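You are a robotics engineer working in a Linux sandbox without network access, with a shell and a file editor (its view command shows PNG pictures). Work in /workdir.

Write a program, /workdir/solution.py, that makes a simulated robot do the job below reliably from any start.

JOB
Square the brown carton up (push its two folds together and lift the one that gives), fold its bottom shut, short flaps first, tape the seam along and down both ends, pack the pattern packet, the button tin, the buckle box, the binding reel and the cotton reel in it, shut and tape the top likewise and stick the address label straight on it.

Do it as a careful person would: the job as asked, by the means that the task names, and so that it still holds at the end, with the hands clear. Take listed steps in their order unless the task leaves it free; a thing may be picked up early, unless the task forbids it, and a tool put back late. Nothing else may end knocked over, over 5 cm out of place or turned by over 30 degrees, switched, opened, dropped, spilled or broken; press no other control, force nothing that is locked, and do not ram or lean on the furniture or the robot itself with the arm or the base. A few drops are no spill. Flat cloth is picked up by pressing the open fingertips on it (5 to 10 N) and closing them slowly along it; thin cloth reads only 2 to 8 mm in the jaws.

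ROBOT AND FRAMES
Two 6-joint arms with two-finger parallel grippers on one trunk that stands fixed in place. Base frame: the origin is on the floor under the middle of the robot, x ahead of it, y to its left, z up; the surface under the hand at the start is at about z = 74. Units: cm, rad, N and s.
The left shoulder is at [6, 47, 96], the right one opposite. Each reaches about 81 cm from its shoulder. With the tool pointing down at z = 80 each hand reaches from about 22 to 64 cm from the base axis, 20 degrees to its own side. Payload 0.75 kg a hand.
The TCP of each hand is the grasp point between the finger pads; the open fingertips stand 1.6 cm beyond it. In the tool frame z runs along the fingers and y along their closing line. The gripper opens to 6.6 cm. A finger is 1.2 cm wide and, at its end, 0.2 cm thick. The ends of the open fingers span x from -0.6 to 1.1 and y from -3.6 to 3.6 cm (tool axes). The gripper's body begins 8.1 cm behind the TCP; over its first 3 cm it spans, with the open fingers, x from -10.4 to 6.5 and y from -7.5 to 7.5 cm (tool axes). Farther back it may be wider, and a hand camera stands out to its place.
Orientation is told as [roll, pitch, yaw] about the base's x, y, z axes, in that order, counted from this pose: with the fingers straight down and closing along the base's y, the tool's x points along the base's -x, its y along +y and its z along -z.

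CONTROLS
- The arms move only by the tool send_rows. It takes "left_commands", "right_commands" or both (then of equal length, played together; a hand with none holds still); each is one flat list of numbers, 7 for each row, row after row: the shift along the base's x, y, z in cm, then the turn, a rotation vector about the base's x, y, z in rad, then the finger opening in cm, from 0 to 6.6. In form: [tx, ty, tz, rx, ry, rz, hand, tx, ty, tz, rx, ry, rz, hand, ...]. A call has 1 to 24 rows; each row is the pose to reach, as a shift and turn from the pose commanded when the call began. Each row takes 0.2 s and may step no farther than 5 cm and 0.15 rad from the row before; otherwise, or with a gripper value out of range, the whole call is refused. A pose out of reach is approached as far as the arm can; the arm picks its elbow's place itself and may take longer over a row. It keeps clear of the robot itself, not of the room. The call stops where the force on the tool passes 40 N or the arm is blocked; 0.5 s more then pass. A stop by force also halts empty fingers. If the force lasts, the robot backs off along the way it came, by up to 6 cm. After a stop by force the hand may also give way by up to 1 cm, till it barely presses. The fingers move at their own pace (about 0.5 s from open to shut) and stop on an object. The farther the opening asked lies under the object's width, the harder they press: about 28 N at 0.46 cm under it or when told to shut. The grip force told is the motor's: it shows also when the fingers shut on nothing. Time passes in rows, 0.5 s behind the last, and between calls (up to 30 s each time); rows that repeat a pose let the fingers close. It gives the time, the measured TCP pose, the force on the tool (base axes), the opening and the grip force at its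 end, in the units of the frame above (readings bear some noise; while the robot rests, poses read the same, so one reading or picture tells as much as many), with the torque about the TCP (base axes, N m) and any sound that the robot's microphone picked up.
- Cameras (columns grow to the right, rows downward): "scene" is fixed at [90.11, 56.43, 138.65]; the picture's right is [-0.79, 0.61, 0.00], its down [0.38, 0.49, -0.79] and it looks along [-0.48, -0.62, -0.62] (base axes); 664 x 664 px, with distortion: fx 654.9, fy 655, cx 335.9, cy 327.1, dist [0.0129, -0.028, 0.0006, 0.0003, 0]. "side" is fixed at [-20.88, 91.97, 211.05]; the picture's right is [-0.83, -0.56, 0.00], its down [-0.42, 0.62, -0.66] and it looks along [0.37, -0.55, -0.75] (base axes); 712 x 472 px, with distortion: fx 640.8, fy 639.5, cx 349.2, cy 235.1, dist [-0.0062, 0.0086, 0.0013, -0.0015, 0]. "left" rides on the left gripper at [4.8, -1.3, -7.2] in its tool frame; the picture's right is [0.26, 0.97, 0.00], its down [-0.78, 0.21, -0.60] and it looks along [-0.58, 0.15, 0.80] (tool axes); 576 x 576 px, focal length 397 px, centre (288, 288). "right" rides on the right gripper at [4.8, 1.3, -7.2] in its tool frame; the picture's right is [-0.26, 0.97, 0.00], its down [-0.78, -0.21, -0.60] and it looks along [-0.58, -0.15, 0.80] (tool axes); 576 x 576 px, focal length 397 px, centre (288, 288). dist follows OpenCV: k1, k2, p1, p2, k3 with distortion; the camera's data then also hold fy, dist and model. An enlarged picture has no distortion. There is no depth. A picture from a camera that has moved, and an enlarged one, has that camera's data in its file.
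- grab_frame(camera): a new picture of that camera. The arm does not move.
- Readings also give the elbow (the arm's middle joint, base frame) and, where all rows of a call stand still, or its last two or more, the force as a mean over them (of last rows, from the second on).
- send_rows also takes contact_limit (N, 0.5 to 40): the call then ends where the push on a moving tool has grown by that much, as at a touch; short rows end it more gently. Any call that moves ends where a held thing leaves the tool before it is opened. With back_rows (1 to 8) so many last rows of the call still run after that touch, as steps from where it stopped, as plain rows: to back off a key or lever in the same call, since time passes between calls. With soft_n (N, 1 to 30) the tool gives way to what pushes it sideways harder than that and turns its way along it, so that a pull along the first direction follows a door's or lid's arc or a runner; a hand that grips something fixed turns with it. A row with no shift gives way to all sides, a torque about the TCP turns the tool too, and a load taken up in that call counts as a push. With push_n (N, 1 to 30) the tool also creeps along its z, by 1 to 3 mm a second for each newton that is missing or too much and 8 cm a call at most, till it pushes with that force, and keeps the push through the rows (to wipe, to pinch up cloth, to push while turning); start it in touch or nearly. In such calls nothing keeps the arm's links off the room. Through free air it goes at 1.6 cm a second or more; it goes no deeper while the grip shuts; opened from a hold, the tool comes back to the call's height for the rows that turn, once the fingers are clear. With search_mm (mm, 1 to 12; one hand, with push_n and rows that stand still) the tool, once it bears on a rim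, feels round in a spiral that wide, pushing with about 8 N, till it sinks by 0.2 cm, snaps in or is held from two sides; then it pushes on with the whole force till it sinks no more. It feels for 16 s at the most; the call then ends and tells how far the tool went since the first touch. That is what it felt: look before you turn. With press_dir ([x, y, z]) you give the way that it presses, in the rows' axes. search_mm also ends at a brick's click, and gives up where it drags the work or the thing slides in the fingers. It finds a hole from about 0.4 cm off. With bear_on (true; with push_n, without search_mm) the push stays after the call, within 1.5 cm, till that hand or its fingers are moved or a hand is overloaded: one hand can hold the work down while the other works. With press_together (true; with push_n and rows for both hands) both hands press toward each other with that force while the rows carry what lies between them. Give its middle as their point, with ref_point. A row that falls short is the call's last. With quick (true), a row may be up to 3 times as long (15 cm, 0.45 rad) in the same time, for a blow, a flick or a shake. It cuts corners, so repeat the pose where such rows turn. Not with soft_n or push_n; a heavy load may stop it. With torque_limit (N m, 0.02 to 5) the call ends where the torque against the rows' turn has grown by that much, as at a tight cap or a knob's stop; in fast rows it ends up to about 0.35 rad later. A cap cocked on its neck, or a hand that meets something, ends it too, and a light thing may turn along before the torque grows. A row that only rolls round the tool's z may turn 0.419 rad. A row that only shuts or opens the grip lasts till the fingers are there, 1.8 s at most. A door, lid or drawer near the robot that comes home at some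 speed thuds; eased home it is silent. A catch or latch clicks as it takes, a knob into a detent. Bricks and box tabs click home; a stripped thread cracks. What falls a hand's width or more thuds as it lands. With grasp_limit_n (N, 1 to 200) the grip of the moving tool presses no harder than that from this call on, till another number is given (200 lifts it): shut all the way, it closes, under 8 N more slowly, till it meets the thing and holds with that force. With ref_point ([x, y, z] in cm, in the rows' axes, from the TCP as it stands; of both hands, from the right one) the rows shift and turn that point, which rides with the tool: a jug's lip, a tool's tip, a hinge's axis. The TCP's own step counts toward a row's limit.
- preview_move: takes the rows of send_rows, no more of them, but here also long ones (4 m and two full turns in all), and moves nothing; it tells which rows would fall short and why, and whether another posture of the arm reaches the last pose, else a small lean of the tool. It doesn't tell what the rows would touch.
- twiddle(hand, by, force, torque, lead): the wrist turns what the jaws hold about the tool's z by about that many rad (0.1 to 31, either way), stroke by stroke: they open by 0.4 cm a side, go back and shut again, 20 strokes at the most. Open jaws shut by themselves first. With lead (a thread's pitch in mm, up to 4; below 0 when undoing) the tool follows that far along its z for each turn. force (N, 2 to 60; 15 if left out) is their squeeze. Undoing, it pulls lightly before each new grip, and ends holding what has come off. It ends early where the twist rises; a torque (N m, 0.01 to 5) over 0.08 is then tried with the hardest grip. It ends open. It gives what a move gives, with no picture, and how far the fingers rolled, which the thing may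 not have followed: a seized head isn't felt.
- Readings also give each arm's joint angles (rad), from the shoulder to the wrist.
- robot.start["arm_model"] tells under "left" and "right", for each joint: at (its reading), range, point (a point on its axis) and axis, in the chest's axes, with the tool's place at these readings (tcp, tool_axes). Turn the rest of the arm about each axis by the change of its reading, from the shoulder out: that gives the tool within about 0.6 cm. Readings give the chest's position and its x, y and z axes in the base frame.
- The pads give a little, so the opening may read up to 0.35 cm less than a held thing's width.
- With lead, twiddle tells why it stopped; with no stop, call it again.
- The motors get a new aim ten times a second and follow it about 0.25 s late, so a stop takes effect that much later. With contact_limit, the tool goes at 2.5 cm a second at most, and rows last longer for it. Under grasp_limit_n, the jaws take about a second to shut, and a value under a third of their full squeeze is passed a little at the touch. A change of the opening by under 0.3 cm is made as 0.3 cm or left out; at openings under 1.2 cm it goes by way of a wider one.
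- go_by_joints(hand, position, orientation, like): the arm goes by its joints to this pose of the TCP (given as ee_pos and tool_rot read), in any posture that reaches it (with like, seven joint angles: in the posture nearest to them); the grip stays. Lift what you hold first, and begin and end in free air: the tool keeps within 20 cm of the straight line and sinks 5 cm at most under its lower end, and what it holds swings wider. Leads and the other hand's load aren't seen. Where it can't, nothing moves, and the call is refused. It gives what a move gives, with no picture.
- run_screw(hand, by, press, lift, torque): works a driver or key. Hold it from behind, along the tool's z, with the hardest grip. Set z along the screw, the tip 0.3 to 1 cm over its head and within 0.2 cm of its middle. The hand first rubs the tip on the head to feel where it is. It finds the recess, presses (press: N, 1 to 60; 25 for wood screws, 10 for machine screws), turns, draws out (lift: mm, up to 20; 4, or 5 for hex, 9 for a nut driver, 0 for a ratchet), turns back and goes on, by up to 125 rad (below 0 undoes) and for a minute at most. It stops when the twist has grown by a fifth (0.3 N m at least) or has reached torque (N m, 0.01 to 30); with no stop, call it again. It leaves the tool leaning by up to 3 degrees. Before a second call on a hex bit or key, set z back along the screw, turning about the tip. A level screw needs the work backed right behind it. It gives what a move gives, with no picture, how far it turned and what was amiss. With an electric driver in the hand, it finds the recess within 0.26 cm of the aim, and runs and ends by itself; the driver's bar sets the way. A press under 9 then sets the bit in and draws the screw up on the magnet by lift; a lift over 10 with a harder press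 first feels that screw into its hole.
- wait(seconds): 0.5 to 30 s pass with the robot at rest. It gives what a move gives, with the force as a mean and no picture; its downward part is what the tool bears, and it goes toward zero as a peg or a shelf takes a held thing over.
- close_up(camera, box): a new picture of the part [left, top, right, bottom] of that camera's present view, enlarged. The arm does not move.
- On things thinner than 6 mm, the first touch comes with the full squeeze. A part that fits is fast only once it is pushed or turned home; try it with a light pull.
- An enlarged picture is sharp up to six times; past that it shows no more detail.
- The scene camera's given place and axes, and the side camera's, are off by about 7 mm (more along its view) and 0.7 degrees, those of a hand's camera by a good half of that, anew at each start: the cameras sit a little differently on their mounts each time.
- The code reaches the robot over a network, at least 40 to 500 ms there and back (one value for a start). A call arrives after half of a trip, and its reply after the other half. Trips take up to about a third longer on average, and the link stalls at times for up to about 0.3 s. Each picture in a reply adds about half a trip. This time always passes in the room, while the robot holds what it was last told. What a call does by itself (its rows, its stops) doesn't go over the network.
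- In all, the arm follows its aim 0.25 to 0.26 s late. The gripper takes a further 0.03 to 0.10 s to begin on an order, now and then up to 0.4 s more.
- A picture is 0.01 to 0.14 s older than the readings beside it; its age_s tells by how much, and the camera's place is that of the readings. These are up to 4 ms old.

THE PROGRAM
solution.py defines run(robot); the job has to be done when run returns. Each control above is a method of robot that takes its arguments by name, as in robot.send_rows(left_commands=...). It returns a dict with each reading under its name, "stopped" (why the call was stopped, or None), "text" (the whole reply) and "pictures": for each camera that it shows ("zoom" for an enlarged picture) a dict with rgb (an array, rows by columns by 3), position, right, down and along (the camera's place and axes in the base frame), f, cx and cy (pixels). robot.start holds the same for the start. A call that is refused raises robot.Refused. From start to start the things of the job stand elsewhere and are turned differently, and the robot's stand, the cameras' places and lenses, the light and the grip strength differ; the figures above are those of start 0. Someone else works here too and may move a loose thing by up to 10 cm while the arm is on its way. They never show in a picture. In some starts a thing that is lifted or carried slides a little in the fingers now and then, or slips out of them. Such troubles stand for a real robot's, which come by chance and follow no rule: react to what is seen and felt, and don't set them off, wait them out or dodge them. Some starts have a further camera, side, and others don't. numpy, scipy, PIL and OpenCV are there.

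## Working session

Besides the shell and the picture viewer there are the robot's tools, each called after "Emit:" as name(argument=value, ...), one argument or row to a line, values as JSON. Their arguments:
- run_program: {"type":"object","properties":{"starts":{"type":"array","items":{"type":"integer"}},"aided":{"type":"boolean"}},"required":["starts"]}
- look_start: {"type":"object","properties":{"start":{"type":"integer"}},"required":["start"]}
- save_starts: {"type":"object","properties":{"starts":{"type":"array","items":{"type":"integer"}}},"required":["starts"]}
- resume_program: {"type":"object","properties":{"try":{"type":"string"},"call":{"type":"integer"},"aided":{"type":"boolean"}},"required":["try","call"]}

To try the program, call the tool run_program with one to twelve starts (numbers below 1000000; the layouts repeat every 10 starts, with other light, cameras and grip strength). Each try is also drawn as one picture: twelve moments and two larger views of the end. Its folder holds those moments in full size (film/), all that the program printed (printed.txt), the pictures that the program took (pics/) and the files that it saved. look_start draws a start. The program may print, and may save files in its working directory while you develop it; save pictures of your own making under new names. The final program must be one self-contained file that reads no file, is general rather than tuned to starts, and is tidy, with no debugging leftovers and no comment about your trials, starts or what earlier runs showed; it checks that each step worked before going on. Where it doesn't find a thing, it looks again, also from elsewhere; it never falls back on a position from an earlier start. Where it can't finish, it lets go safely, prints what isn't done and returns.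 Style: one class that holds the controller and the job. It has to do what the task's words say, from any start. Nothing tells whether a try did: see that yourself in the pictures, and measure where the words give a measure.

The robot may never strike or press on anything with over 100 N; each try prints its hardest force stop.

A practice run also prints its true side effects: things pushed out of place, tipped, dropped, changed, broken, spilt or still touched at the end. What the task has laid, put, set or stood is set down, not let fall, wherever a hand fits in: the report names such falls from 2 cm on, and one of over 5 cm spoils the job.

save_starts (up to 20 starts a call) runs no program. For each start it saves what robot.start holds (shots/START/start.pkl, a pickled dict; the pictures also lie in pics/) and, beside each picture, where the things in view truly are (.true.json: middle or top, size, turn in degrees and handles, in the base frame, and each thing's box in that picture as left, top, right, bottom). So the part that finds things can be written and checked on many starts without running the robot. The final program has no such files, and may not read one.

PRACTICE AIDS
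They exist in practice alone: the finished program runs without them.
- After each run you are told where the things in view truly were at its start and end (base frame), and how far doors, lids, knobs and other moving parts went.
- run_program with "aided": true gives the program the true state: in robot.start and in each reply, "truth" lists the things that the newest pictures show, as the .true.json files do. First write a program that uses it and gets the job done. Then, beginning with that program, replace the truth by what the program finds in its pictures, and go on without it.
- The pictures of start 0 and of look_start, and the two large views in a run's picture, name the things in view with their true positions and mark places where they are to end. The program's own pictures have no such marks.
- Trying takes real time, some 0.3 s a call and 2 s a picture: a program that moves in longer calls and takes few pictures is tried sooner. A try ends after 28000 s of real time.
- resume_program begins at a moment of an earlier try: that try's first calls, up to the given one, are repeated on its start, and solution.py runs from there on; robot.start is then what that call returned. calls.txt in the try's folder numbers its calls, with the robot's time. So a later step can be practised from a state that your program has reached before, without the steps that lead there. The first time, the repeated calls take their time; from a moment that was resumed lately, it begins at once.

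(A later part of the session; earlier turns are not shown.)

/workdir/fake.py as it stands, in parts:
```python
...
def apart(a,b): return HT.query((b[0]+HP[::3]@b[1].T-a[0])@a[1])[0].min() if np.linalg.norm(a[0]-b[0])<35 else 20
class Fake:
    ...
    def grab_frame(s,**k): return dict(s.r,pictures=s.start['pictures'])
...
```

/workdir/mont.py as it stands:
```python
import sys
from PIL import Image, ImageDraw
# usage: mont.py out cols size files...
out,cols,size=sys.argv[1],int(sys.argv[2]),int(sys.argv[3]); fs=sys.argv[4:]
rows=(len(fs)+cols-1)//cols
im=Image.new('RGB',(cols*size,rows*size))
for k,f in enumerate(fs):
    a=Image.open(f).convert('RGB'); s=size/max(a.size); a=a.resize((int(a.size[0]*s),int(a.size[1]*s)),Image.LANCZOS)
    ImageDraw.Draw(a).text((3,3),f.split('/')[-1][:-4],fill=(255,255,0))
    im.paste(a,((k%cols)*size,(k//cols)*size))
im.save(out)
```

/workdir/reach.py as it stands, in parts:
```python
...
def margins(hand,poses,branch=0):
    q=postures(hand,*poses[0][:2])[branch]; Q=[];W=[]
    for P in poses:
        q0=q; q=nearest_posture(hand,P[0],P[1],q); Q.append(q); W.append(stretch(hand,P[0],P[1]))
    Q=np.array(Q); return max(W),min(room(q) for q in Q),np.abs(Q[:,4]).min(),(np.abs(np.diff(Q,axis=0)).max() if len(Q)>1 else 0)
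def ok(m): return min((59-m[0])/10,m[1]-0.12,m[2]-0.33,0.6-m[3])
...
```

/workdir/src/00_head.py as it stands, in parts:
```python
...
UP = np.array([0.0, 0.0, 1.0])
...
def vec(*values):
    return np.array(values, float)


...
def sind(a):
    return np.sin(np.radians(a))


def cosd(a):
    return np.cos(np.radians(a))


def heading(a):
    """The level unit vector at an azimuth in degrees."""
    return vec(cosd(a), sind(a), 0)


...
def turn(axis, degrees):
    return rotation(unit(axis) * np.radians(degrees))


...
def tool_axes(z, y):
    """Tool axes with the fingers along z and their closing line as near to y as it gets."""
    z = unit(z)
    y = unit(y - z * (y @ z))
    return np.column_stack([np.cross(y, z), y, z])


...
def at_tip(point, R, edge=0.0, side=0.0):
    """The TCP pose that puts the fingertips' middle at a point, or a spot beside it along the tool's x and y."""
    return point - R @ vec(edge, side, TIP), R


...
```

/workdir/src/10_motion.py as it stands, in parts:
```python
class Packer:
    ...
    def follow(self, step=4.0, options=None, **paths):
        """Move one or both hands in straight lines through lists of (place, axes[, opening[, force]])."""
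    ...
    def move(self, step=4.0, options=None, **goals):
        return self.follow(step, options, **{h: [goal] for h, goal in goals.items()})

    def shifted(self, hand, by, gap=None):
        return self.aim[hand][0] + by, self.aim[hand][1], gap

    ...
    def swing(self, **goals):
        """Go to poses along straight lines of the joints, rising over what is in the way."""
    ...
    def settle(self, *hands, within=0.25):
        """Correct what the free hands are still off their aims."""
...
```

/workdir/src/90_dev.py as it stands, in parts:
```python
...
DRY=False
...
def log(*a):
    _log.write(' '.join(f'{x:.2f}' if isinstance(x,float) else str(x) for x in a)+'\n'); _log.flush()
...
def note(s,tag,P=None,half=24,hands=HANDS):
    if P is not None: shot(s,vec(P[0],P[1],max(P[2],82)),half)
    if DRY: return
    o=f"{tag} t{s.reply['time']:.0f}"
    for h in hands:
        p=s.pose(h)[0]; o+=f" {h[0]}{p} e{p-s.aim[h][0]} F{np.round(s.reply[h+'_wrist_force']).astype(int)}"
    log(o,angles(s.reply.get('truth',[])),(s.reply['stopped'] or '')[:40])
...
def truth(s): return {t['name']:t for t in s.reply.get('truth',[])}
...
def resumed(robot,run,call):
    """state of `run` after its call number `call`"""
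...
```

```bash
cd /workdir && cat src/60_flip.py src/70_pack.py src/90_dev.py exp.py
```

```text
    # ---------------------------------------------------------------- turning the carton over

    def turn_over(self, centre, along, place, yaw):
        """Clamp two opposite corner edges in the open jaws and roll the carton half a turn about that diagonal."""
        side = np.cross(along, UP)
        corner = along * (LONG / 2 + CARD) + side * (WIDE / 2 + CARD)
        start, end = vec(*centre[:2], TABLE + 10.3), vec(*place[:2], TABLE + 7.6)
        high = vec(40, -4, TABLE + 20)
        swivel = (117 - azimuth(corner), yaw + azimuth(along) - 2 * azimuth(corner))

        def hug(middle, twist, roll, force=0.0, clear=0.0):
            B, hands = turn(UP, twist) @ turn(corner, roll), []
            for sign, tilt, aside in ((1, 25, -12), (-1, 40, 8)):
                out = turn(UP, aside) @ unit(along + side) * sign
                R = B @ tool_axes(-out * cosd(tilt * cosd(roll)) - UP * sind(tilt * cosd(roll)), np.cross(out, UP) * -sign)
                spot = corner * sign - turn(UP, 2 * aside) @ unit(along + side) * sign * OPEN / 2 + out * clear
                hands.append((*at_tip(middle + B @ spot, R), OPEN, B @ unit(corner) * -sign * force))
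            return hands

        left, right = hug(start + UP * 12, 0, 0, 0, 8)
        self.swing(right=right[:3])
        self.rewind("left", *left[:2], 1)
        self.both([hug(start, 0, 0, 0, 6)])
        self.settle(*HANDS)
        self.note("before", centre)
        self.both([hug(start, 0, 0, 0, 0), hug(start, 0, 0, 6), hug(start, 0, 0, 12)], 1.0)
        self.note("hug", centre)
        self.both([hug(start + (high - start) * f + UP * 2 * (f < 0.3), swivel[0] * f, 0, 12) for f in (0, 0.5, 1)], 2.0)
        self.note("up", high)
        for rolls in np.arange(7.5, 181, 7.5).reshape(4, -1):
            self.both([hug(high, swivel[0], roll, 12) for roll in rolls])
            self.note("roll", high)
        self.both([hug(high + (end + UP * 2 - high) * f, np.interp(f, [0, 1], swivel), 180, 12) for f in (0.3, 0.6, 1)], 2.5)
        self.note("low", end)
        self.both([hug(end - UP * 0.5, swivel[1], 180, 12), hug(end - UP * 0.5, swivel[1], 180, 0), hug(end, swivel[1], 180, 0, 5)], 0.8)
        self.both([hug(end + UP * 12, swivel[1], 180, 0, 5)])
        self.note("down", end)

    # ---------------------------------------------------------------- packing

    def spread(self, rim, along):
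        """Bend both long flaps outward, so that a hand gets in between them."""
        def push(angle, clear=0.0, force=0.0, rise=0.0):
            hands = []
            for hand in HANDS:
                out, own = np.cross(along, UP) * MIRROR[hand], -along * MIRROR[hand]
                R = tool_axes(-UP * cosd(28) - own * sind(28), np.cross(own, UP))
                hands.append(self.on_flap(rim + out * WIDE / 2 + own / 2 + UP * rise, -out, angle, R, 5.3, clear, force=force))
            return hands

        left, right = push(0, 1.8, 0, 5)
        self.swing(right=(right[0] + UP * 2 - along * 4, right[1], 0))
        self.rewind("left", left[0] + UP * 4 + along * 8, left[1])
        self.both([(left, right), push(0, 1.8)])
        self.both([push(a, 0, np.interp(a, [0, 15, 90], [0, 5, 10])) for a in (0, 10, 20, 30, 38, 45)], 1.2)
        self.both([push(35), push(20), push(5, 1), push(5, 1, 0, 6)], 2)
        self.move(right=self.shifted("right", UP * 6 - along * 18))
        self.note("spread", rim)

    def pack(self, name, floor, along):
        size, shift, y, level, lean = GOODS[name]
        centre, yaw = self.spot(name)
        R_put = tool_axes(-UP * cosd(lean) - along * sind(lean), np.cross(along, UP))
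        hold = max(size[2] / 2 - 1.8, 0.8 - size[2] / 2) * UP + along * shift
        put = at_tip(floor + along * y + UP * (level + size[2] / 2) + hold, R_put)
        q_put = postures("left", *put)[0]
        yaws = np.arange(0, 360, 15) if size[0] == size[1] else (yaw, yaw + 180)
        poses = [at_tip(centre + T @ hold, T @ R_put) for T in (turn(UP, a - azimuth(along)) for a in yaws)]
        p, R = min(poses, key=lambda pose: np.abs(postures("left", *pose)[0] - q_put).sum() + 3 * max(stretch("left", *pose) - 55, 0))
        self.swing(left=(p + UP * 9, R, OPEN))
        self.glance(name)
        self.move(2, left=(p + UP * 2.6, R))
        self.settle("left")
        self.glance(name)
        self.move(1.0, left=(p, R))
        self.glance(name)
        self.grip("left", 0, grasp_limit_n=15)
        self.move(2, left=(p + UP * 8, R))
        self.note(f"{name} gap {self.reply['left_finger_gap']}", centre, 14, ["left"])
        self.load["left"] = [np.array([(x, y, z) for x in (-0.5, 0.5) for y in (-0.5, 0.5) for z in (-0.5, 0.5)]) * size @ turn(UP, azimuth(along)).T @ R_put + vec(0, 0, TIP)]
        p, R = put
        above = p + UP * (HIGH + FLAP + 2 - level)
        self.swing(left=(above, R))
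        self.settle("left")
        self.glance(name)
        self.follow(1.5, left=[(p + UP * 6, R), (p + UP * 3, R)])
        self.move(0.7, left=(p + UP * 0.1, R))
        self.note("put", floor + UP * 10, 18, ["left"])
        self.glance(name)
        self.grip("left", OPEN)
        del self.load["left"]
        self.follow(2, left=[(p + UP * 5, R), (above, R)])
        self.glance(name)
# ======== development aids
import pickle, glob, copy
DRY=False
np.set_printoptions(precision=1,suppress=True,linewidth=200)
_log=open('log.txt','w')
def log(*a):
    _log.write(' '.join(f'{x:.2f}' if isinstance(x,float) else str(x) for x in a)+'\n'); _log.flush()
def _short(n): return n.replace('brown carton','').replace(' flap','').replace('bottom','B').replace('top','T').replace(' ','')
def angles(tr):
    T={_short(t['name']):t for t in tr if t['name'].startswith('brown')}; out=''
    for n in ('rightwall','leftwall','backwall'):
        if n in T: out+=f"th={T[n]['now'] if n!='backwall' else 180-T[n]['now']:.0f}"; break
    for e in 'BT': out+=' '+e+'['+' '.join(f"{n[0]}{T[n+e]['now']:.0f}" for n in ('front','back','left','right') if n+e in T)+']'
    if '' in T: t=T['']; out+=f" C={t['centre']} y{t['yaw']:.0f} t{t['tilt']}"
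    return out
def _proj(pic,P):
    P=np.asarray(P,float)-pic['position']; return pic['cx']+pic['f']*(P@pic['right'])/(P@pic['along']),pic['cy']+pic['f']*(P@pic['down'])/(P@pic['along'])
def which(robot):
    key=robot.start['pictures']['scene']['rgb'][::16,::16].astype(int)
    for f in glob.glob('/workdir/keys/*.npy'):
        if np.abs(np.load(f)-key).mean()<0.01: return int(f.split('/')[-1][:-4])
def shot(s,P,half=24,cam='scene'):
    if cam not in s.__dict__.setdefault('_fixed',{}): s._fixed[cam]=s.robot.start.get('pictures',{}).get(cam) or s.robot.grab_frame(camera=cam)['pictures'][cam]
    pic=s._fixed[cam]; u,v=_proj(pic,P); r=half*pic['f']/np.linalg.norm(np.asarray(P)-pic['position'])
    H,W=pic['rgb'].shape[:2]; r=min(r,H/2-1); u=np.clip(u,r,W-r); v=np.clip(v,r,H-r)
    r=s.robot.close_up(camera=cam,box=[int(b) for b in (u-r,v-r,u+r,v+r)]); s.reply=dict(s.reply,truth=r.get('truth',[]))
def note(s,tag,P=None,half=24,hands=HANDS):
    if P is not None: shot(s,vec(P[0],P[1],max(P[2],82)),half)
    if DRY: return
    o=f"{tag} t{s.reply['time']:.0f}"
    for h in hands:
        p=s.pose(h)[0]; o+=f" {h[0]}{p} e{p-s.aim[h][0]} F{np.round(s.reply[h+'_wrist_force']).astype(int)}"
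    log(o,angles(s.reply.get('truth',[])),(s.reply['stopped'] or '')[:40])
Packer.note=note; Packer.shot=shot
def truth(s): return {t['name']:t for t in s.reply.get('truth',[])}
REC=[]; _send=Packer.send
def send(s,rows,**kw):
    ok=_send(s,rows,**kw); r=s.reply; rows={h:[x[h] for x in rows] for h in rows[0]}
    REC.append(({k:v for k,v in r.items() if k not in ('pictures','text')},rows,dict(s.planned),kw,copy.deepcopy({k:v for k,v in s.__dict__.items() if k not in ('robot','reply','_fixed')}))); pickle.dump(REC,open('rec.pkl','wb'))
    odd=[k[:60]+':'+str(v)[:60] for k,v in r.items() if ('reach' in k or 'heard' in k or 'clear' in k or 'short' in k) and v and 'chest' not in k]
    if not ok or odd: log('  !!',(r['stopped'] or '')[:90],*odd)
    return ok
Packer.send=send
def flat_truth(s):
    T=truth(s); t=T.get('brown carton left wall') or T['brown carton back wall']; w=-vec(*t['axis']); left=np.cross(UP,w)
    fold=vec(*t['centre'])+left*(7.5 if 'left' in t['name'] else 26); fold[2]=TABLE
    return fold,left
def box_truth(s):
    """centre, a (toward the carton's left wall), t (toward its top), theta"""
    T=truth(s)
    for n in ('left','right','back'):
        w=T.get('brown carton %s wall'%n)
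        if not w: continue
        c=vec(*w['centre']); k=unit(vec(*w['axis'])); d=unit(vec(*w['pivot'])-c); th=w['now']
        if n=='left': t=-k; d=turn(t,-1.3)@d; a=turn(t,th-180)@d; return c-a*11.18,a,t,th
        if n=='right': t=-k; d=turn(t,-1.3)@-d; a=turn(t,th-180)@d; return c+a*11.18,a,t,th
        t=-k; th=180-th; a=turn(t,-0.9)@-d; return c-turn(t,180-th)@a*7.68,a,t,th
def look(s,P=(42,4,86)):
    shot(s,vec(*P),26); return box_truth(s)
def resumed(robot,run,call):
    """state of `run` after its call number `call`"""
    t=[float(l.split()[1]) for l in open(f'/workdir/runs/{run}/calls.txt') if l.split()[0]==str(call)][0]
    s=Packer(robot); r,rows,pl,kw,st=[x for x in pickle.load(open(f'/workdir/runs/{run}/rec.pkl','rb')) if x[0]['time']<=t+0.06][-1]
    s.__dict__.update(st)
    if 'bias' in s.__dict__:
        for h,b in s.__dict__.pop('bias').items(): s.sent[h]=(s.sent[h][0]-b,s.sent[h][1]); s.push[h]=np.pad(s.push[h],(0,6-len(s.push[h])))
    if DRY: robot.c=dict(s.sent); robot.q=dict(s.planned); robot.r.update(r); s.reply=dict(robot.r)
    return s
def standing(s,dry=None):
    """middle of the rim, a, n (toward the back), theta"""
    if DRY: c,a,th=dry[0]+UP*12.6,heading(dry[1]),87
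    else: c,a,t,th=box_truth(s)
    a=unit(a*vec(1,1,0)); c=vec(c[0],c[1],91.7 if DRY and dry[0][2]<74.5 or c[2]>83 and not DRY else 84.3); return c,a,np.cross(a,UP),th
def gl(s):
    t=truth(s).get('red tape gun'); log('   gun',t and (t['centre'],t['yaw'],t['tilt'],t['handles']),[n for n in truth(s) if 'tape' in n])
def heard(s): return [l for l in s.reply['text'].split('\n') if 'hear' in l]
def camera_pose(hand,target,frm,up=UP):
    """TCP pose that puts the hand camera at frm looking at target"""
    m=MIRROR[hand]; C=np.column_stack([vec(-0.26*m,0.97,0),vec(-0.78,-0.21*m,-0.6),vec(-0.58,-0.15*m,0.8)]); U,_,V=np.linalg.svd(C); C=U@V
    a=unit(target-frm); r=unit(np.cross(up,a)); W=np.column_stack([r,np.cross(a,r),a]); R=W@C.T
    return frm-R@vec(4.8,1.3*m,-7.2),R
def rolled(s,top,way,miss,cam=None):
    r=s.roller(s.pose('right')); d=r-top; ac=np.cross(way,UP)
    if cam and not DRY: s.robot.grab_frame(camera=cam)
    if not DRY: shot(s,top+way*np.clip(d@way,-8,8),14)
    log('  roller',vec(d@way,d@ac,d[2]),'miss',vec(miss@way,miss@ac,miss[2]),'F',vec(*s.reply['right_wrist_force']).round(),angles(s.reply.get('truth',[])))
Packer.rolled=rolled
def flaps(s,end='bottom'): return {n.split()[2]:t['now'] for n,t in truth(s).items() if end+' flap' in n}
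def rim(s,c,a):
    if DRY: return c,a
    shot(s,c,18); c,b=standing(s)[:2]; a=b*np.sign(b@a); log('rim',c,azimuth(a)); return c,a
Packer.rim=rim
def glance(s,name,cam='left'):
    if DRY: return
    r=s.robot.grab_frame(camera=cam); t={t['name']:t for t in r['truth']}.get(name)
    log('   ',name,t and (t['centre'],t['yaw'],t['tilt']),'tips',s.tips(cam))
Packer.glance=glance
def spot(s,name):
    if not DRY: shot(s,vec(52,42,76),20)
    t=truth(s)[name] if not DRY else {t['name']:t for t in s.robot.start['truth']}[name]
    return vec(*t['centre']),t['yaw']
Packer.spot=spot
def upright(s,c,a):
    """middle of the floor, direction"""
    if DRY: return vec(c[0],c[1],74.7),a
    shot(s,vec(c[0],c[1],84),18); c,b=box_truth(s)[:2]; b=unit(b*vec(1,1,0)); b*=np.sign(b@a); log('upright',c,azimuth(b)); return vec(c[0],c[1],74.7),b
def run(robot):
    s=resumed(robot,'056_start15',387)
    def see(tag,P,cam=False):
        s.note(tag,P,9,['right']); t=truth(s).get('address label'); log('    label',t and (t['centre'],t['yaw'],t['tilt'],t['size']),'gap',s.reply['right_finger_gap'])
        if cam and not DRY: s.robot.grab_frame(camera='right')
    L=vec(51.3,-39.7,82.4); d=heading(-1); tilt=25
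    R=tool_axes(d*cosd(tilt)-UP*sind(tilt),UP); tip=L-d*3.5
    s.swing(left=(vec(38,18,100),tool_axes(-UP,vec(0,1,0)),0))
    s.rewind('right',*at_tip(tip-d*4+UP*9,R),1)
    s.move(2,right=(*at_tip(tip-d*4,R),4.5)); s.settle('right'); see('pre',L,True)
    s.move(1,right=at_tip(tip,R)); see('in',L,True)
    s.grip('right',0); see('shut',L,True)
    s.move(0.7,right=at_tip(tip+UP*1.5,R)); see('1.5',L)
    s.move(1,right=at_tip(tip+UP*4,R)); see('4',L)
    s.move(2,right=at_tip(tip+UP*11,R)); see('11',L+UP*8,True)
    c=vec(39.2,-6.8,84.55); d=heading(-22); L=c+np.cross(d,UP)*2; tip=L-d*3.5
    R=tool_axes(d*cosd(tilt)-UP*sind(tilt),UP)
    s.follow(3,right=[at_tip(vec(41,-22,94),R),at_tip(tip+UP*9,R)]); s.settle('right'); see('over',L+UP*5,True)
    s.move(1,right=at_tip(tip+UP*4,R)); see('4',L)
    s.move(1,right=at_tip(tip+UP*2,R)); see('2',L)
    s.move(0.7,right=at_tip(tip+UP*0.3,R)); see('0',L,True)
```

```bash
cd /workdir && cat dry.py mk.sh lg.sh lastz.sh && ls runs | tail -20 && ls runs/057_start15 runs/057_start15/pics | tail -40
```

```text
import solution,fake,sys
solution.DRY=True
for S in [int(a) for a in sys.argv[1:] if a!='v'] or range(10):
    print('start',S); f=fake.Fake(S,solution,'v' in sys.argv)
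    try: solution.run(f)
    except KeyError as e: print('KeyError',e)
    print('  calls',f.n,'time',round(f.t))
#!/bin/bash
cd /workdir; cat src/[0-9]*.py exp.py > solution.py; python3 -c "import solution"
#!/bin/bash
# logs of the newest run
n=$(ls runs | tail -1 | cut -d_ -f1); for d in runs/${n}_*; do echo "# $d"; sed 's/  */ /g; s/\[ /[/g; s/ \]/]/g' $d/log.txt; grep -A8 Traceback $d/printed.txt; done
#!/bin/bash
# lastz.sh count cols size [run]
d=${4:-$(ls -d runs/* | tail -1)}; python3 mont.py v/m.png $2 $3 $(ls $d/pics/*.png | grep -v _scene | tail -$1)
038_start15
039_start15
040_start15
041_start15
042_start15
043_start15
044_start15
045_start15
046_start15
047_start15
048_start15
049_start15
050_start15
051_start15
052_start15
053_start15
054_start15
055_start15
056_start15
057_start15
rec.pkl
solution.py

runs/057_start15/pics:
441_zoom.json
441_zoom.png
447_scene.json
447_scene.png
448_zoom.json
448_zoom.png
449_right.json
449_right.png
451_zoom.json
451_zoom.png
452_right.json
452_right.png
454_zoom.json
454_zoom.png
455_right.json
455_right.png
457_zoom.json
457_zoom.png
459_zoom.json
459_zoom.png
461_zoom.json
461_zoom.png
462_right.json
462_right.png
464_zoom.json
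464_zoom.png
465_right.json
465_right.png
467_zoom.json
467_zoom.png
469_zoom.json
469_zoom.png
471_zoom.json
471_zoom.png
472_right.json
472_right.png
```

```bash
cd /workdir
./lg.sh | cut -c1-200; ./lastz.sh 12 4 400; nproc; free -g
```

```text
# runs/057_start15
pre t520 r[42.4 -39.6 83.1] e[0. -0. 0.] F[-5 -1 4] th=90 B[] T[f90 b90 l90] C=[42.0, 0.5, 79.2] y-22 t90 
 label ([51.3, -39.7, 82.4], -91.0, 0, [7.6, 11.4, 0.0]) gap 4.49
in t522 r[46.3 -39.7 83.] e[-0. -0.1 -0.1] F[-5 -1 4] th=90 B[] T[f90 l90] C=[42.0, 0.5, 79.2] y-22 t90 
 label ([51.3, -39.7, 82.4], -91.0, 0, [7.6, 11.4, 0.0]) gap 4.49
shut t524 r[46.5 -39.6 83.5] e[0.2 0. 0.4] F[-13 0 12] th=90 B[] T[f90 l90] C=[42.0, 0.5, 79.2] y-22 t90 
 label ([51.3, -39.8, 83.6], -91.0, 20, [7.6, 11.4, 0.0]) gap 0.39
1.5 t525 r[46.6 -39.7 84.7] e[0.3 -0.1 0.1] F[3 2 -6] th=90 B[] T[f90 l90] C=[42.0, 0.5, 79.2] y-22 t90 
 label ([51.6, -40.0, 83.6], -93.0, 9, [7.6, 11.4, 0.0]) gap 0.04
4 t527 r[46.6 -39.9 87.2] e[0.2 -0.3 0.1] F[4 1 -6] th=90 B[] T[f90 l90] C=[42.0, 0.5, 79.2] y-22 t90 
 label ([51.2, -40.0, 84.9], -93.0, 26, [7.6, 11.4, 0.0]) gap 0.04
11 t528 r[46.4 -39.9 94.1] e[0.1 -0.2 0.] F[0 1 -4] th=90 B[] T[f90 b90 l90] C=[42.0, 0.5, 79.2] y-22 t90 
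 label ([50.4, -39.6, 90.8], -92.0, 40, [7.6, 11.4, 0.0]) gap 0.04
over t532 r[33.9 -6.8 94.2] e[0. -0. -0.] F[-2 -9 -1] th=90 B[b90 l90] T[f90 b90 l90 r90] C=[42.0, 0.5, 79.2] y-22 t90 
 label ([38.1, -7.5, 90.5], -112.0, 42, [7.6, 11.4, 0.0]) gap 0.04
4 t534 r[33.9 -6.6 89.3] e[0.1 0.2 0.1] F[1 1 4] th=90 B[b90 l90] T[f90 b90 l90 r90] C=[42.0, 0.5, 79.2] y-22 t90 
 label ([38.8, -7.7, 86.9], -112.0, 25, [7.6, 11.4, 0.0]) gap 0.04
2 t535 r[33.9 -6.7 87.3] e[0. 0.1 0.1] F[0 1 2] th=90 B[b90 l90] T[f90 b90 l90 r90] C=[42.0, 0.5, 79.2] y-22 t90 
 label ([39.0, -7.8, 85.9], -112.0, 13, [7.6, 11.4, 0.0]) gap 0.04
0 t536 r[33.9 -6.6 86.5] e[0.1 0.2 0.9] F[-3 -7 11] th=90 B[b90 l90] T[f90 b90 l90 r90] C=[42.1, 0.6, 79.2] y-21 t90 
 label ([39.0, -7.8, 85.4], -112.0, 2, [7.6, 11.4, 0.0]) gap 0.04
2
               total        used        free      shared  buff/cache   available
Mem:               3           0           3           0           0           3
Swap:              0           0           0
```

View /workdir/v/m.png

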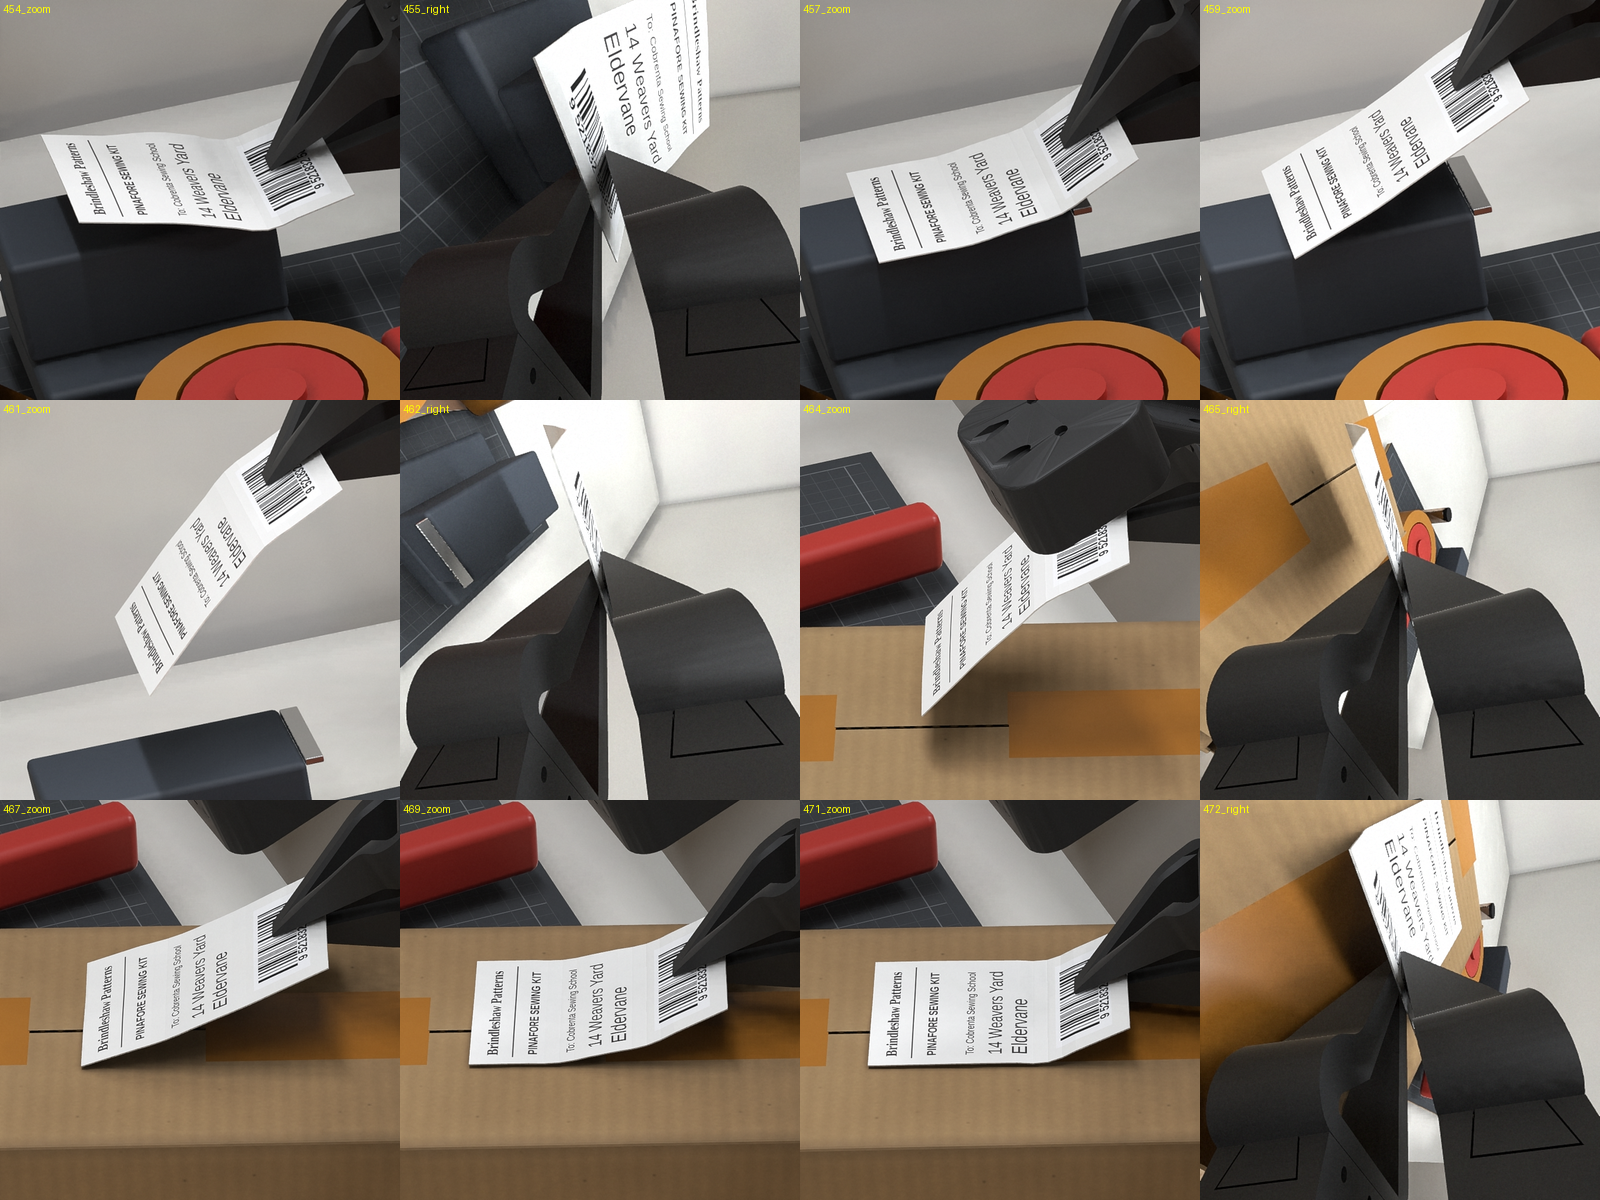

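```bash
cd /workdir && ls runs/057_start15 runs/057_start15/film; cat runs/057_start15/calls.txt | tail -5; cat fake.py | head -90; cat reach.py
```

```text
runs/057_start15:
calls.txt
film
film.png
log.txt
pics
printed.txt
rec.pkl
solution.py

runs/057_start15/film:
00_374s.png
01_394s.png
02_394s.png
03_415s.png
04_437s.png
05_461s.png
06_461s.png
07_486s.png
08_513s.png
09_520s.png
10_520s.png
11_537s.png
413 535.1 s send_rows
414 535.2 s close_up
415 536.5 s send_rows
416 536.6 s close_up
417 536.8 s grab_frame
# kinematic stand-in for the robot: reports reach, joint margins and wrist singularity for each call
import numpy as np, pickle, json, glob, sys
from scipy.spatial.transform import Rotation
from scipy.spatial import cKDTree
def _box(x,y,z): return np.array(np.meshgrid(*[np.linspace(a,b,max(2,int((b-a)/0.9))) for a,b in (x,y,z)])).reshape(3,-1).T
HP=np.vstack([_box((-1,1),(-3.6,3.6),(-3,1.6)),_box((-2,2),(-4.5,4.5),(-8,-3)),_box((-2.8,2.8),(-7.5,7.5),(-12,-8.1)),_box((2,6.5),(-2.3,2.3),(-9,-6.5)),_box((-10.4,-3),(-2.2,2.2),(-14,-10)),_box((-3.5,3.5),(-3.5,3.5),(-23,-12))])
HT=cKDTree(HP)
def apart(a,b): return HT.query((b[0]+HP[::3]@b[1].T-a[0])@a[1])[0].min() if np.linalg.norm(a[0]-b[0])<35 else 20
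class Fake:
    class Refused(Exception): pass
    def __init__(s,S,mod,verbose=False,start=None):
        s.m=mod; s.v=verbose; s.start=start or pickle.load(open(f'/workdir/shots/{S}/start.pkl','rb')); s.r=dict(s.start); s.n=0; s.t=0
        T={}
        for f in glob.glob(f'/workdir/shots/{S}/pics/*.true.json'):
            for t in json.load(open(f))['things']: T[t['name']]=t
        s.start['truth']=s.r['truth']=list(T.values())
        s.q={h:np.delete(np.array(s.r[h+'_joint angles']),2) for h in mod.HANDS}; s.c={h:mod.forward(h,s.q[h]) for h in s.q}; s.trace=[]
    def send_rows(s,**k):
        m=s.m; s.n+=1; bad=''; n=0; tr={}
        for h in m.HANDS:
            if h+'_commands' not in k: continue
            rows=np.array(k[h+'_commands']).reshape(-1,7); n=len(rows); p0,R0=s.c[h]; W=[];Q=[];J=[]; pp,RR=p0,R0; tr[h]=[]
            for r in rows:
                p,R=p0+r[:3],m.rotation(r[3:6])@R0
                assert np.linalg.norm(p-pp)<5 and np.linalg.norm(m.rotvec(R@RR.T))<0.15; pp,RR=p,R
                q=m.nearest_posture(h,p,R,s.q[h]); J.append(np.abs(q-s.q[h]).max()); s.q[h]=q; W.append(m.stretch(h,p,R)); Q.append(q); tr[h].append((p,R,r[6]))
            s.c[h]=(p,R); Q=np.array(Q); rm=min(m.room(q) for q in Q); sg=np.abs(Q[:,4]).min()
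            if s.v or max(W)>59.3 or rm<0.05 or sg<0.3 or max(J)>0.3: bad+=f' {h[0]}: w{max(W):.1f} room{rm:.2f} q4 {sg:.2f} jump{max(J):.2f} q={np.round(q,2).tolist()}'
            s.r[h+'_ee_pos']=list(p); s.r[h+'_tool_rot']=list(Rotation.from_matrix(R@np.diag([-1.,1,-1])).as_euler('xyz')); s.r[h+'_joint angles']=list(np.insert(q,2,0)); s.r[h+'_finger_gap']=r[6]
        d=min(apart(*[tr[h][i] if h in tr else s.c[h] for h in m.HANDS]) for i in range(n))
        if d<4.5: bad+=f' HANDS {d:.1f} apart'
        s.trace.append(tr); s.t+=n*0.2+0.8; s.r['time']=s.t; s.r['stopped']=None; s.r['text']=''
        if bad:
            f=sys._getframe()
            while f.f_code.co_name in('send_rows','send','drive','follow','move','swing','settle','grip','both'): f=f.f_back
            print(f'  call {s.n} {f.f_code.co_name}:{f.f_lineno}',bad)
        return dict(s.r)
    def go_by_joints(s,hand,position,orientation,like):
        m=s.m; R=Rotation.from_euler('xyz',orientation).as_matrix()@np.diag([-1.,1,-1]); p=np.array(position); q=s.q[hand]=m.nearest_posture(hand,p,R,np.delete(like,2)); s.c[hand]=(p,R)
        s.r[hand+'_joint angles']=list(np.insert(q,2,0)); s.r[hand+'_ee_pos']=list(p); s.r[hand+'_tool_rot']=list(orientation); s.n+=1; s.t+=3; return dict(s.r)
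    def grab_frame_(s): pass
    def close_up(s,**k): return dict(s.r)
    def grab_frame(s,**k): return dict(s.r,pictures=s.start['pictures'])
    def wait(s,**k): return dict(s.r)
from solution import *
def margins(hand,poses,branch=0):
    q=postures(hand,*poses[0][:2])[branch]; Q=[];W=[]
    for P in poses:
        q0=q; q=nearest_posture(hand,P[0],P[1],q); Q.append(q); W.append(stretch(hand,P[0],P[1]))
    Q=np.array(Q); return max(W),min(room(q) for q in Q),np.abs(Q[:,4]).min(),(np.abs(np.diff(Q,axis=0)).max() if len(Q)>1 else 0)
def ok(m): return min((59-m[0])/10,m[1]-0.12,m[2]-0.33,0.6-m[3])
def best(hand,poses): return max((margins(hand,poses,b) for b in (0,1)),key=ok)
class S(Packer):
    def __init__(s): s.grasp=s.gun_grasp(50)
s=S()
```

View /workdir/runs/057_start15/film.png

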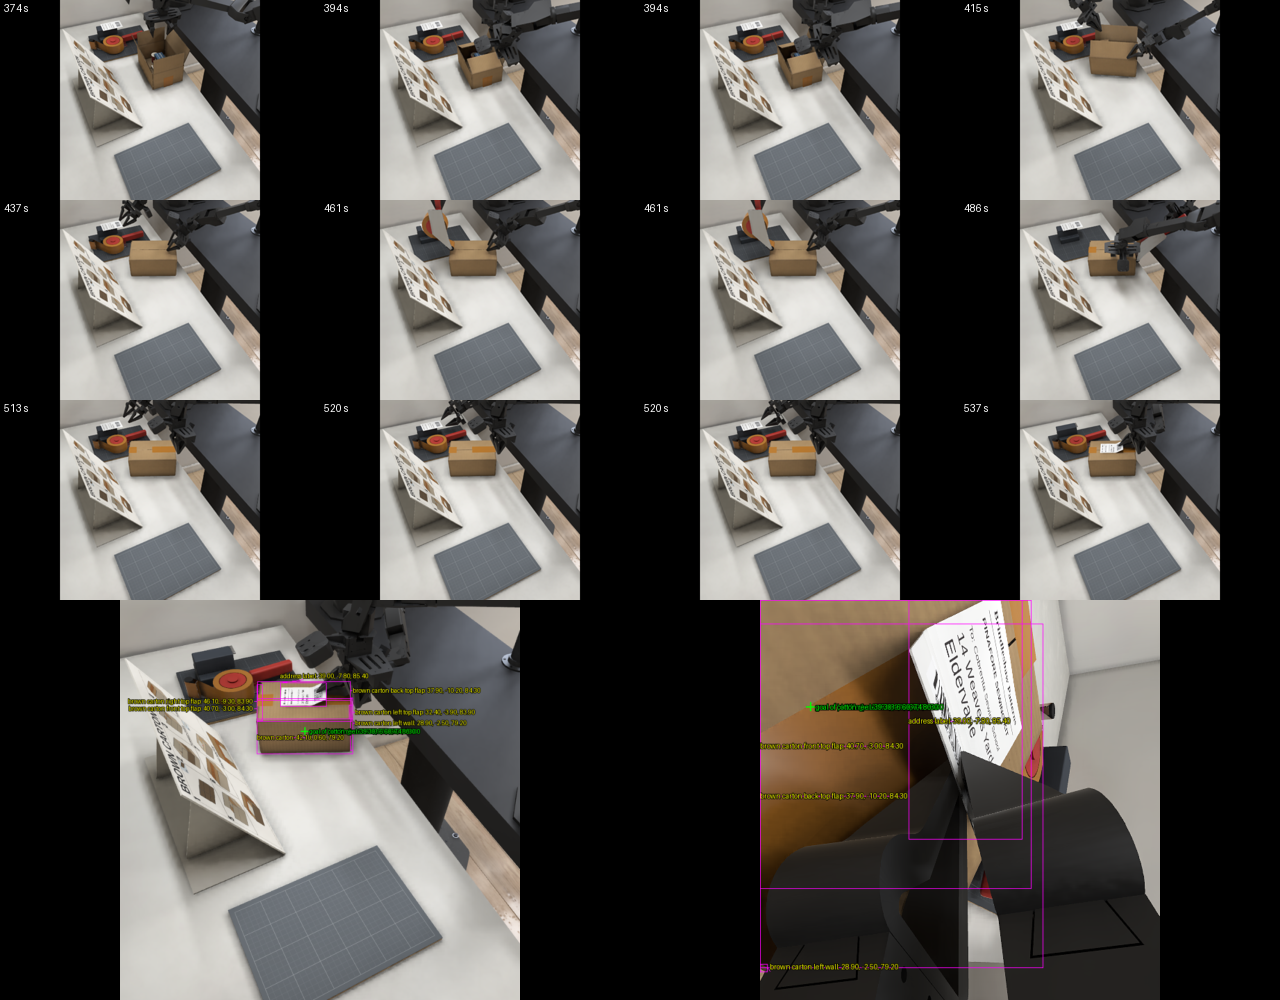

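```bash
cd /workdir && cat > exp.py <<'E'
def run(robot):
    s=resumed(robot,'057_start15',417)
    def see(tag,P,cam=None):
        s.note(tag,P,11); t=truth(s).get('address label'); log('    label',t and {k:v for k,v in t.items() if k not in('name','box')},'gap',s.reply['right_finger_gap'])
        if cam and not DRY: s.robot.grab_frame(camera=cam)
    L=vec(39.0,-7.8,84.55); d=heading(-22); n=np.cross(UP,d)
    R=tool_axes(-n*sind(30)-UP*cosd(30),np.cross(-n,UP)); R=turn(UP,-20)@R
    def press(a,z,force=0,side=0): return (*at_tip(L+d*a+n*side+UP*z,R),0,-UP*force)
    s.swing(left=press(3.5,6)[:3]); s.move(2,left=press(3.5,1)); s.settle('left')
    s.follow(0.7,left=[press(3.5,0),press(3.5,0,5)]); see('press',L)
    s.move(right=s.shifted('right',UP*0.6,1.5)); see('open',L)
    s.move(1,right=s.shifted('right',-d*1.5+UP*0.3)); see('back',L)
    s.move(1,right=s.shifted('right',-d*3+UP*0.3)); see('back',L,'right')
    s.move(2,right=s.shifted('right',-d*2+UP*8-n*8)); see('away',L)
    s.follow(1.0,left=[press(3.5,0,5),press(-4.5,0,5)]); see('stroke',L)
    s.move(left=press(-4.5,6)); see('up',L,'left')
E
./mk.sh; python3 dry.py 15 v
```

```text
start 15
  call 1 run:829  l: w60.5 room0.12 q4 1.48 jump0.15 q=[0.84, 1.1, 0.3, 0.53, 1.64, 1.74] HANDS 1.6 apart
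  call 2 run:829  l: w60.5 room0.04 q4 1.58 jump0.03 q=[0.84, 1.18, 0.3, 0.53, 1.58, 1.69] HANDS 1.2 apart
  call 3 run:829  l: w60.0 room0.11 q4 1.48 jump0.18 q=[0.83, 1.11, 0.48, 0.53, 1.48, 1.63] HANDS 1.8 apart
  call 4 run:830  l: w60.0 room0.08 q4 1.47 jump0.02 q=[0.83, 1.14, 0.47, 0.52, 1.48, 1.62] HANDS 1.8 apart
  call 5 run:831  r: w48.4 room0.42 q4 1.42 jump0.04 q=[1.34, 0.73, 1.49, 2.0, -1.42, 0.68] HANDS 2.4 apart
  call 6 run:832  r: w48.8 room0.39 q4 1.43 jump0.02 q=[1.37, 0.73, 1.47, 2.02, -1.44, 0.68] HANDS 2.3 apart
  call 7 run:833  r: w49.4 room0.34 q4 1.46 jump0.02 q=[1.43, 0.76, 1.43, 2.06, -1.5, 0.68] HANDS 3.3 apart
  call 8 run:834  r: w47.9 room0.26 q4 1.50 jump0.08 q=[1.53, 0.4, 1.78, 2.11, -1.57, 0.7]
  call 9 run:835  l: w60.0 room0.08 q4 1.31 jump0.10 q=[0.9, 0.95, 0.82, 0.54, 1.31, 1.59]
  call 10 run:836  l: w58.6 room0.32 q4 1.37 jump0.07 q=[0.9, 0.87, 0.71, 0.52, 1.44, 1.68]
  calls 10 time 15
```

```bash
cd /workdir && cat > t20.py <<'E'
from reach import *
import fake
L=vec(39.0,-7.8,84.55); d=heading(-22); n=np.cross(UP,d)
Rr=tool_axes(d*cosd(25)-UP*sind(25),UP); right=at_tip(L-d*3.5+UP*1.2,Rr)
out=[]
for az in range(60,150,10):
  for lean in (20,25,30,35,40,45):
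    for roll in range(0,360,30):
      z=-heading(az)*sind(lean)-UP*cosd(lean); R=tool_axes(z,heading(az+roll))
      P=[at_tip(L+d*3+UP*h,R) for h in (0,4)]
      m=margins('left',P); a=fake.apart(P[0],right)
      out.append((min(ok(m),(a-3)/10),az,lean,roll,np.round(m,2),round(a,1)))
for o in sorted(out,key=lambda o:-o[0])[:12]: print(o)
E
python3 t20.py
```

```text
(np.float64(0.0026278339533442273), 70, 45, 210, array([58.9,  0.2,  1.1,  0.1]), np.float64(3.0))
(np.float64(-0.01627739306683882), 70, 45, 0, array([58.9,  0.2,  1.1,  0.1]), np.float64(2.8))
(np.float64(-0.016670772582419023), 70, 45, 30, array([58.9,  0.2,  1.1,  0.1]), np.float64(2.8))
(np.float64(-0.031949693073233365), 70, 45, 180, array([58.9,  0.1,  1.1,  0.1]), np.float64(3.6))
(np.float64(-0.07032673585002698), 70, 40, 0, array([59.7,  0.1,  1.2,  0.1]), np.float64(2.5))
(np.float64(-0.07032673585002698), 70, 40, 30, array([59.7,  0.1,  1.2,  0.1]), np.float64(2.5))
(np.float64(-0.07032673585002698), 70, 40, 180, array([59.7,  0.1,  1.2,  0.1]), np.float64(3.4))
(np.float64(-0.07032673585002698), 70, 40, 210, array([59.7,  0.1,  1.2,  0.1]), np.float64(2.5))
(np.float64(-0.0829425650562023), 80, 35, 210, array([58.8,  0.2,  1.1,  0.1]), np.float64(2.2))
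(np.float64(-0.09281787912675683), 80, 35, 330, array([58.8,  0.2,  1.1,  0.1]), np.float64(2.1))
(np.float64(-0.0969144359525643), 80, 30, 210, array([60. ,  0.2,  1.2,  0.1]), np.float64(2.1))
(np.float64(-0.0969144359525643), 80, 30, 330, array([60. ,  0.2,  1.2,  0.1]), np.float64(2.3))
```

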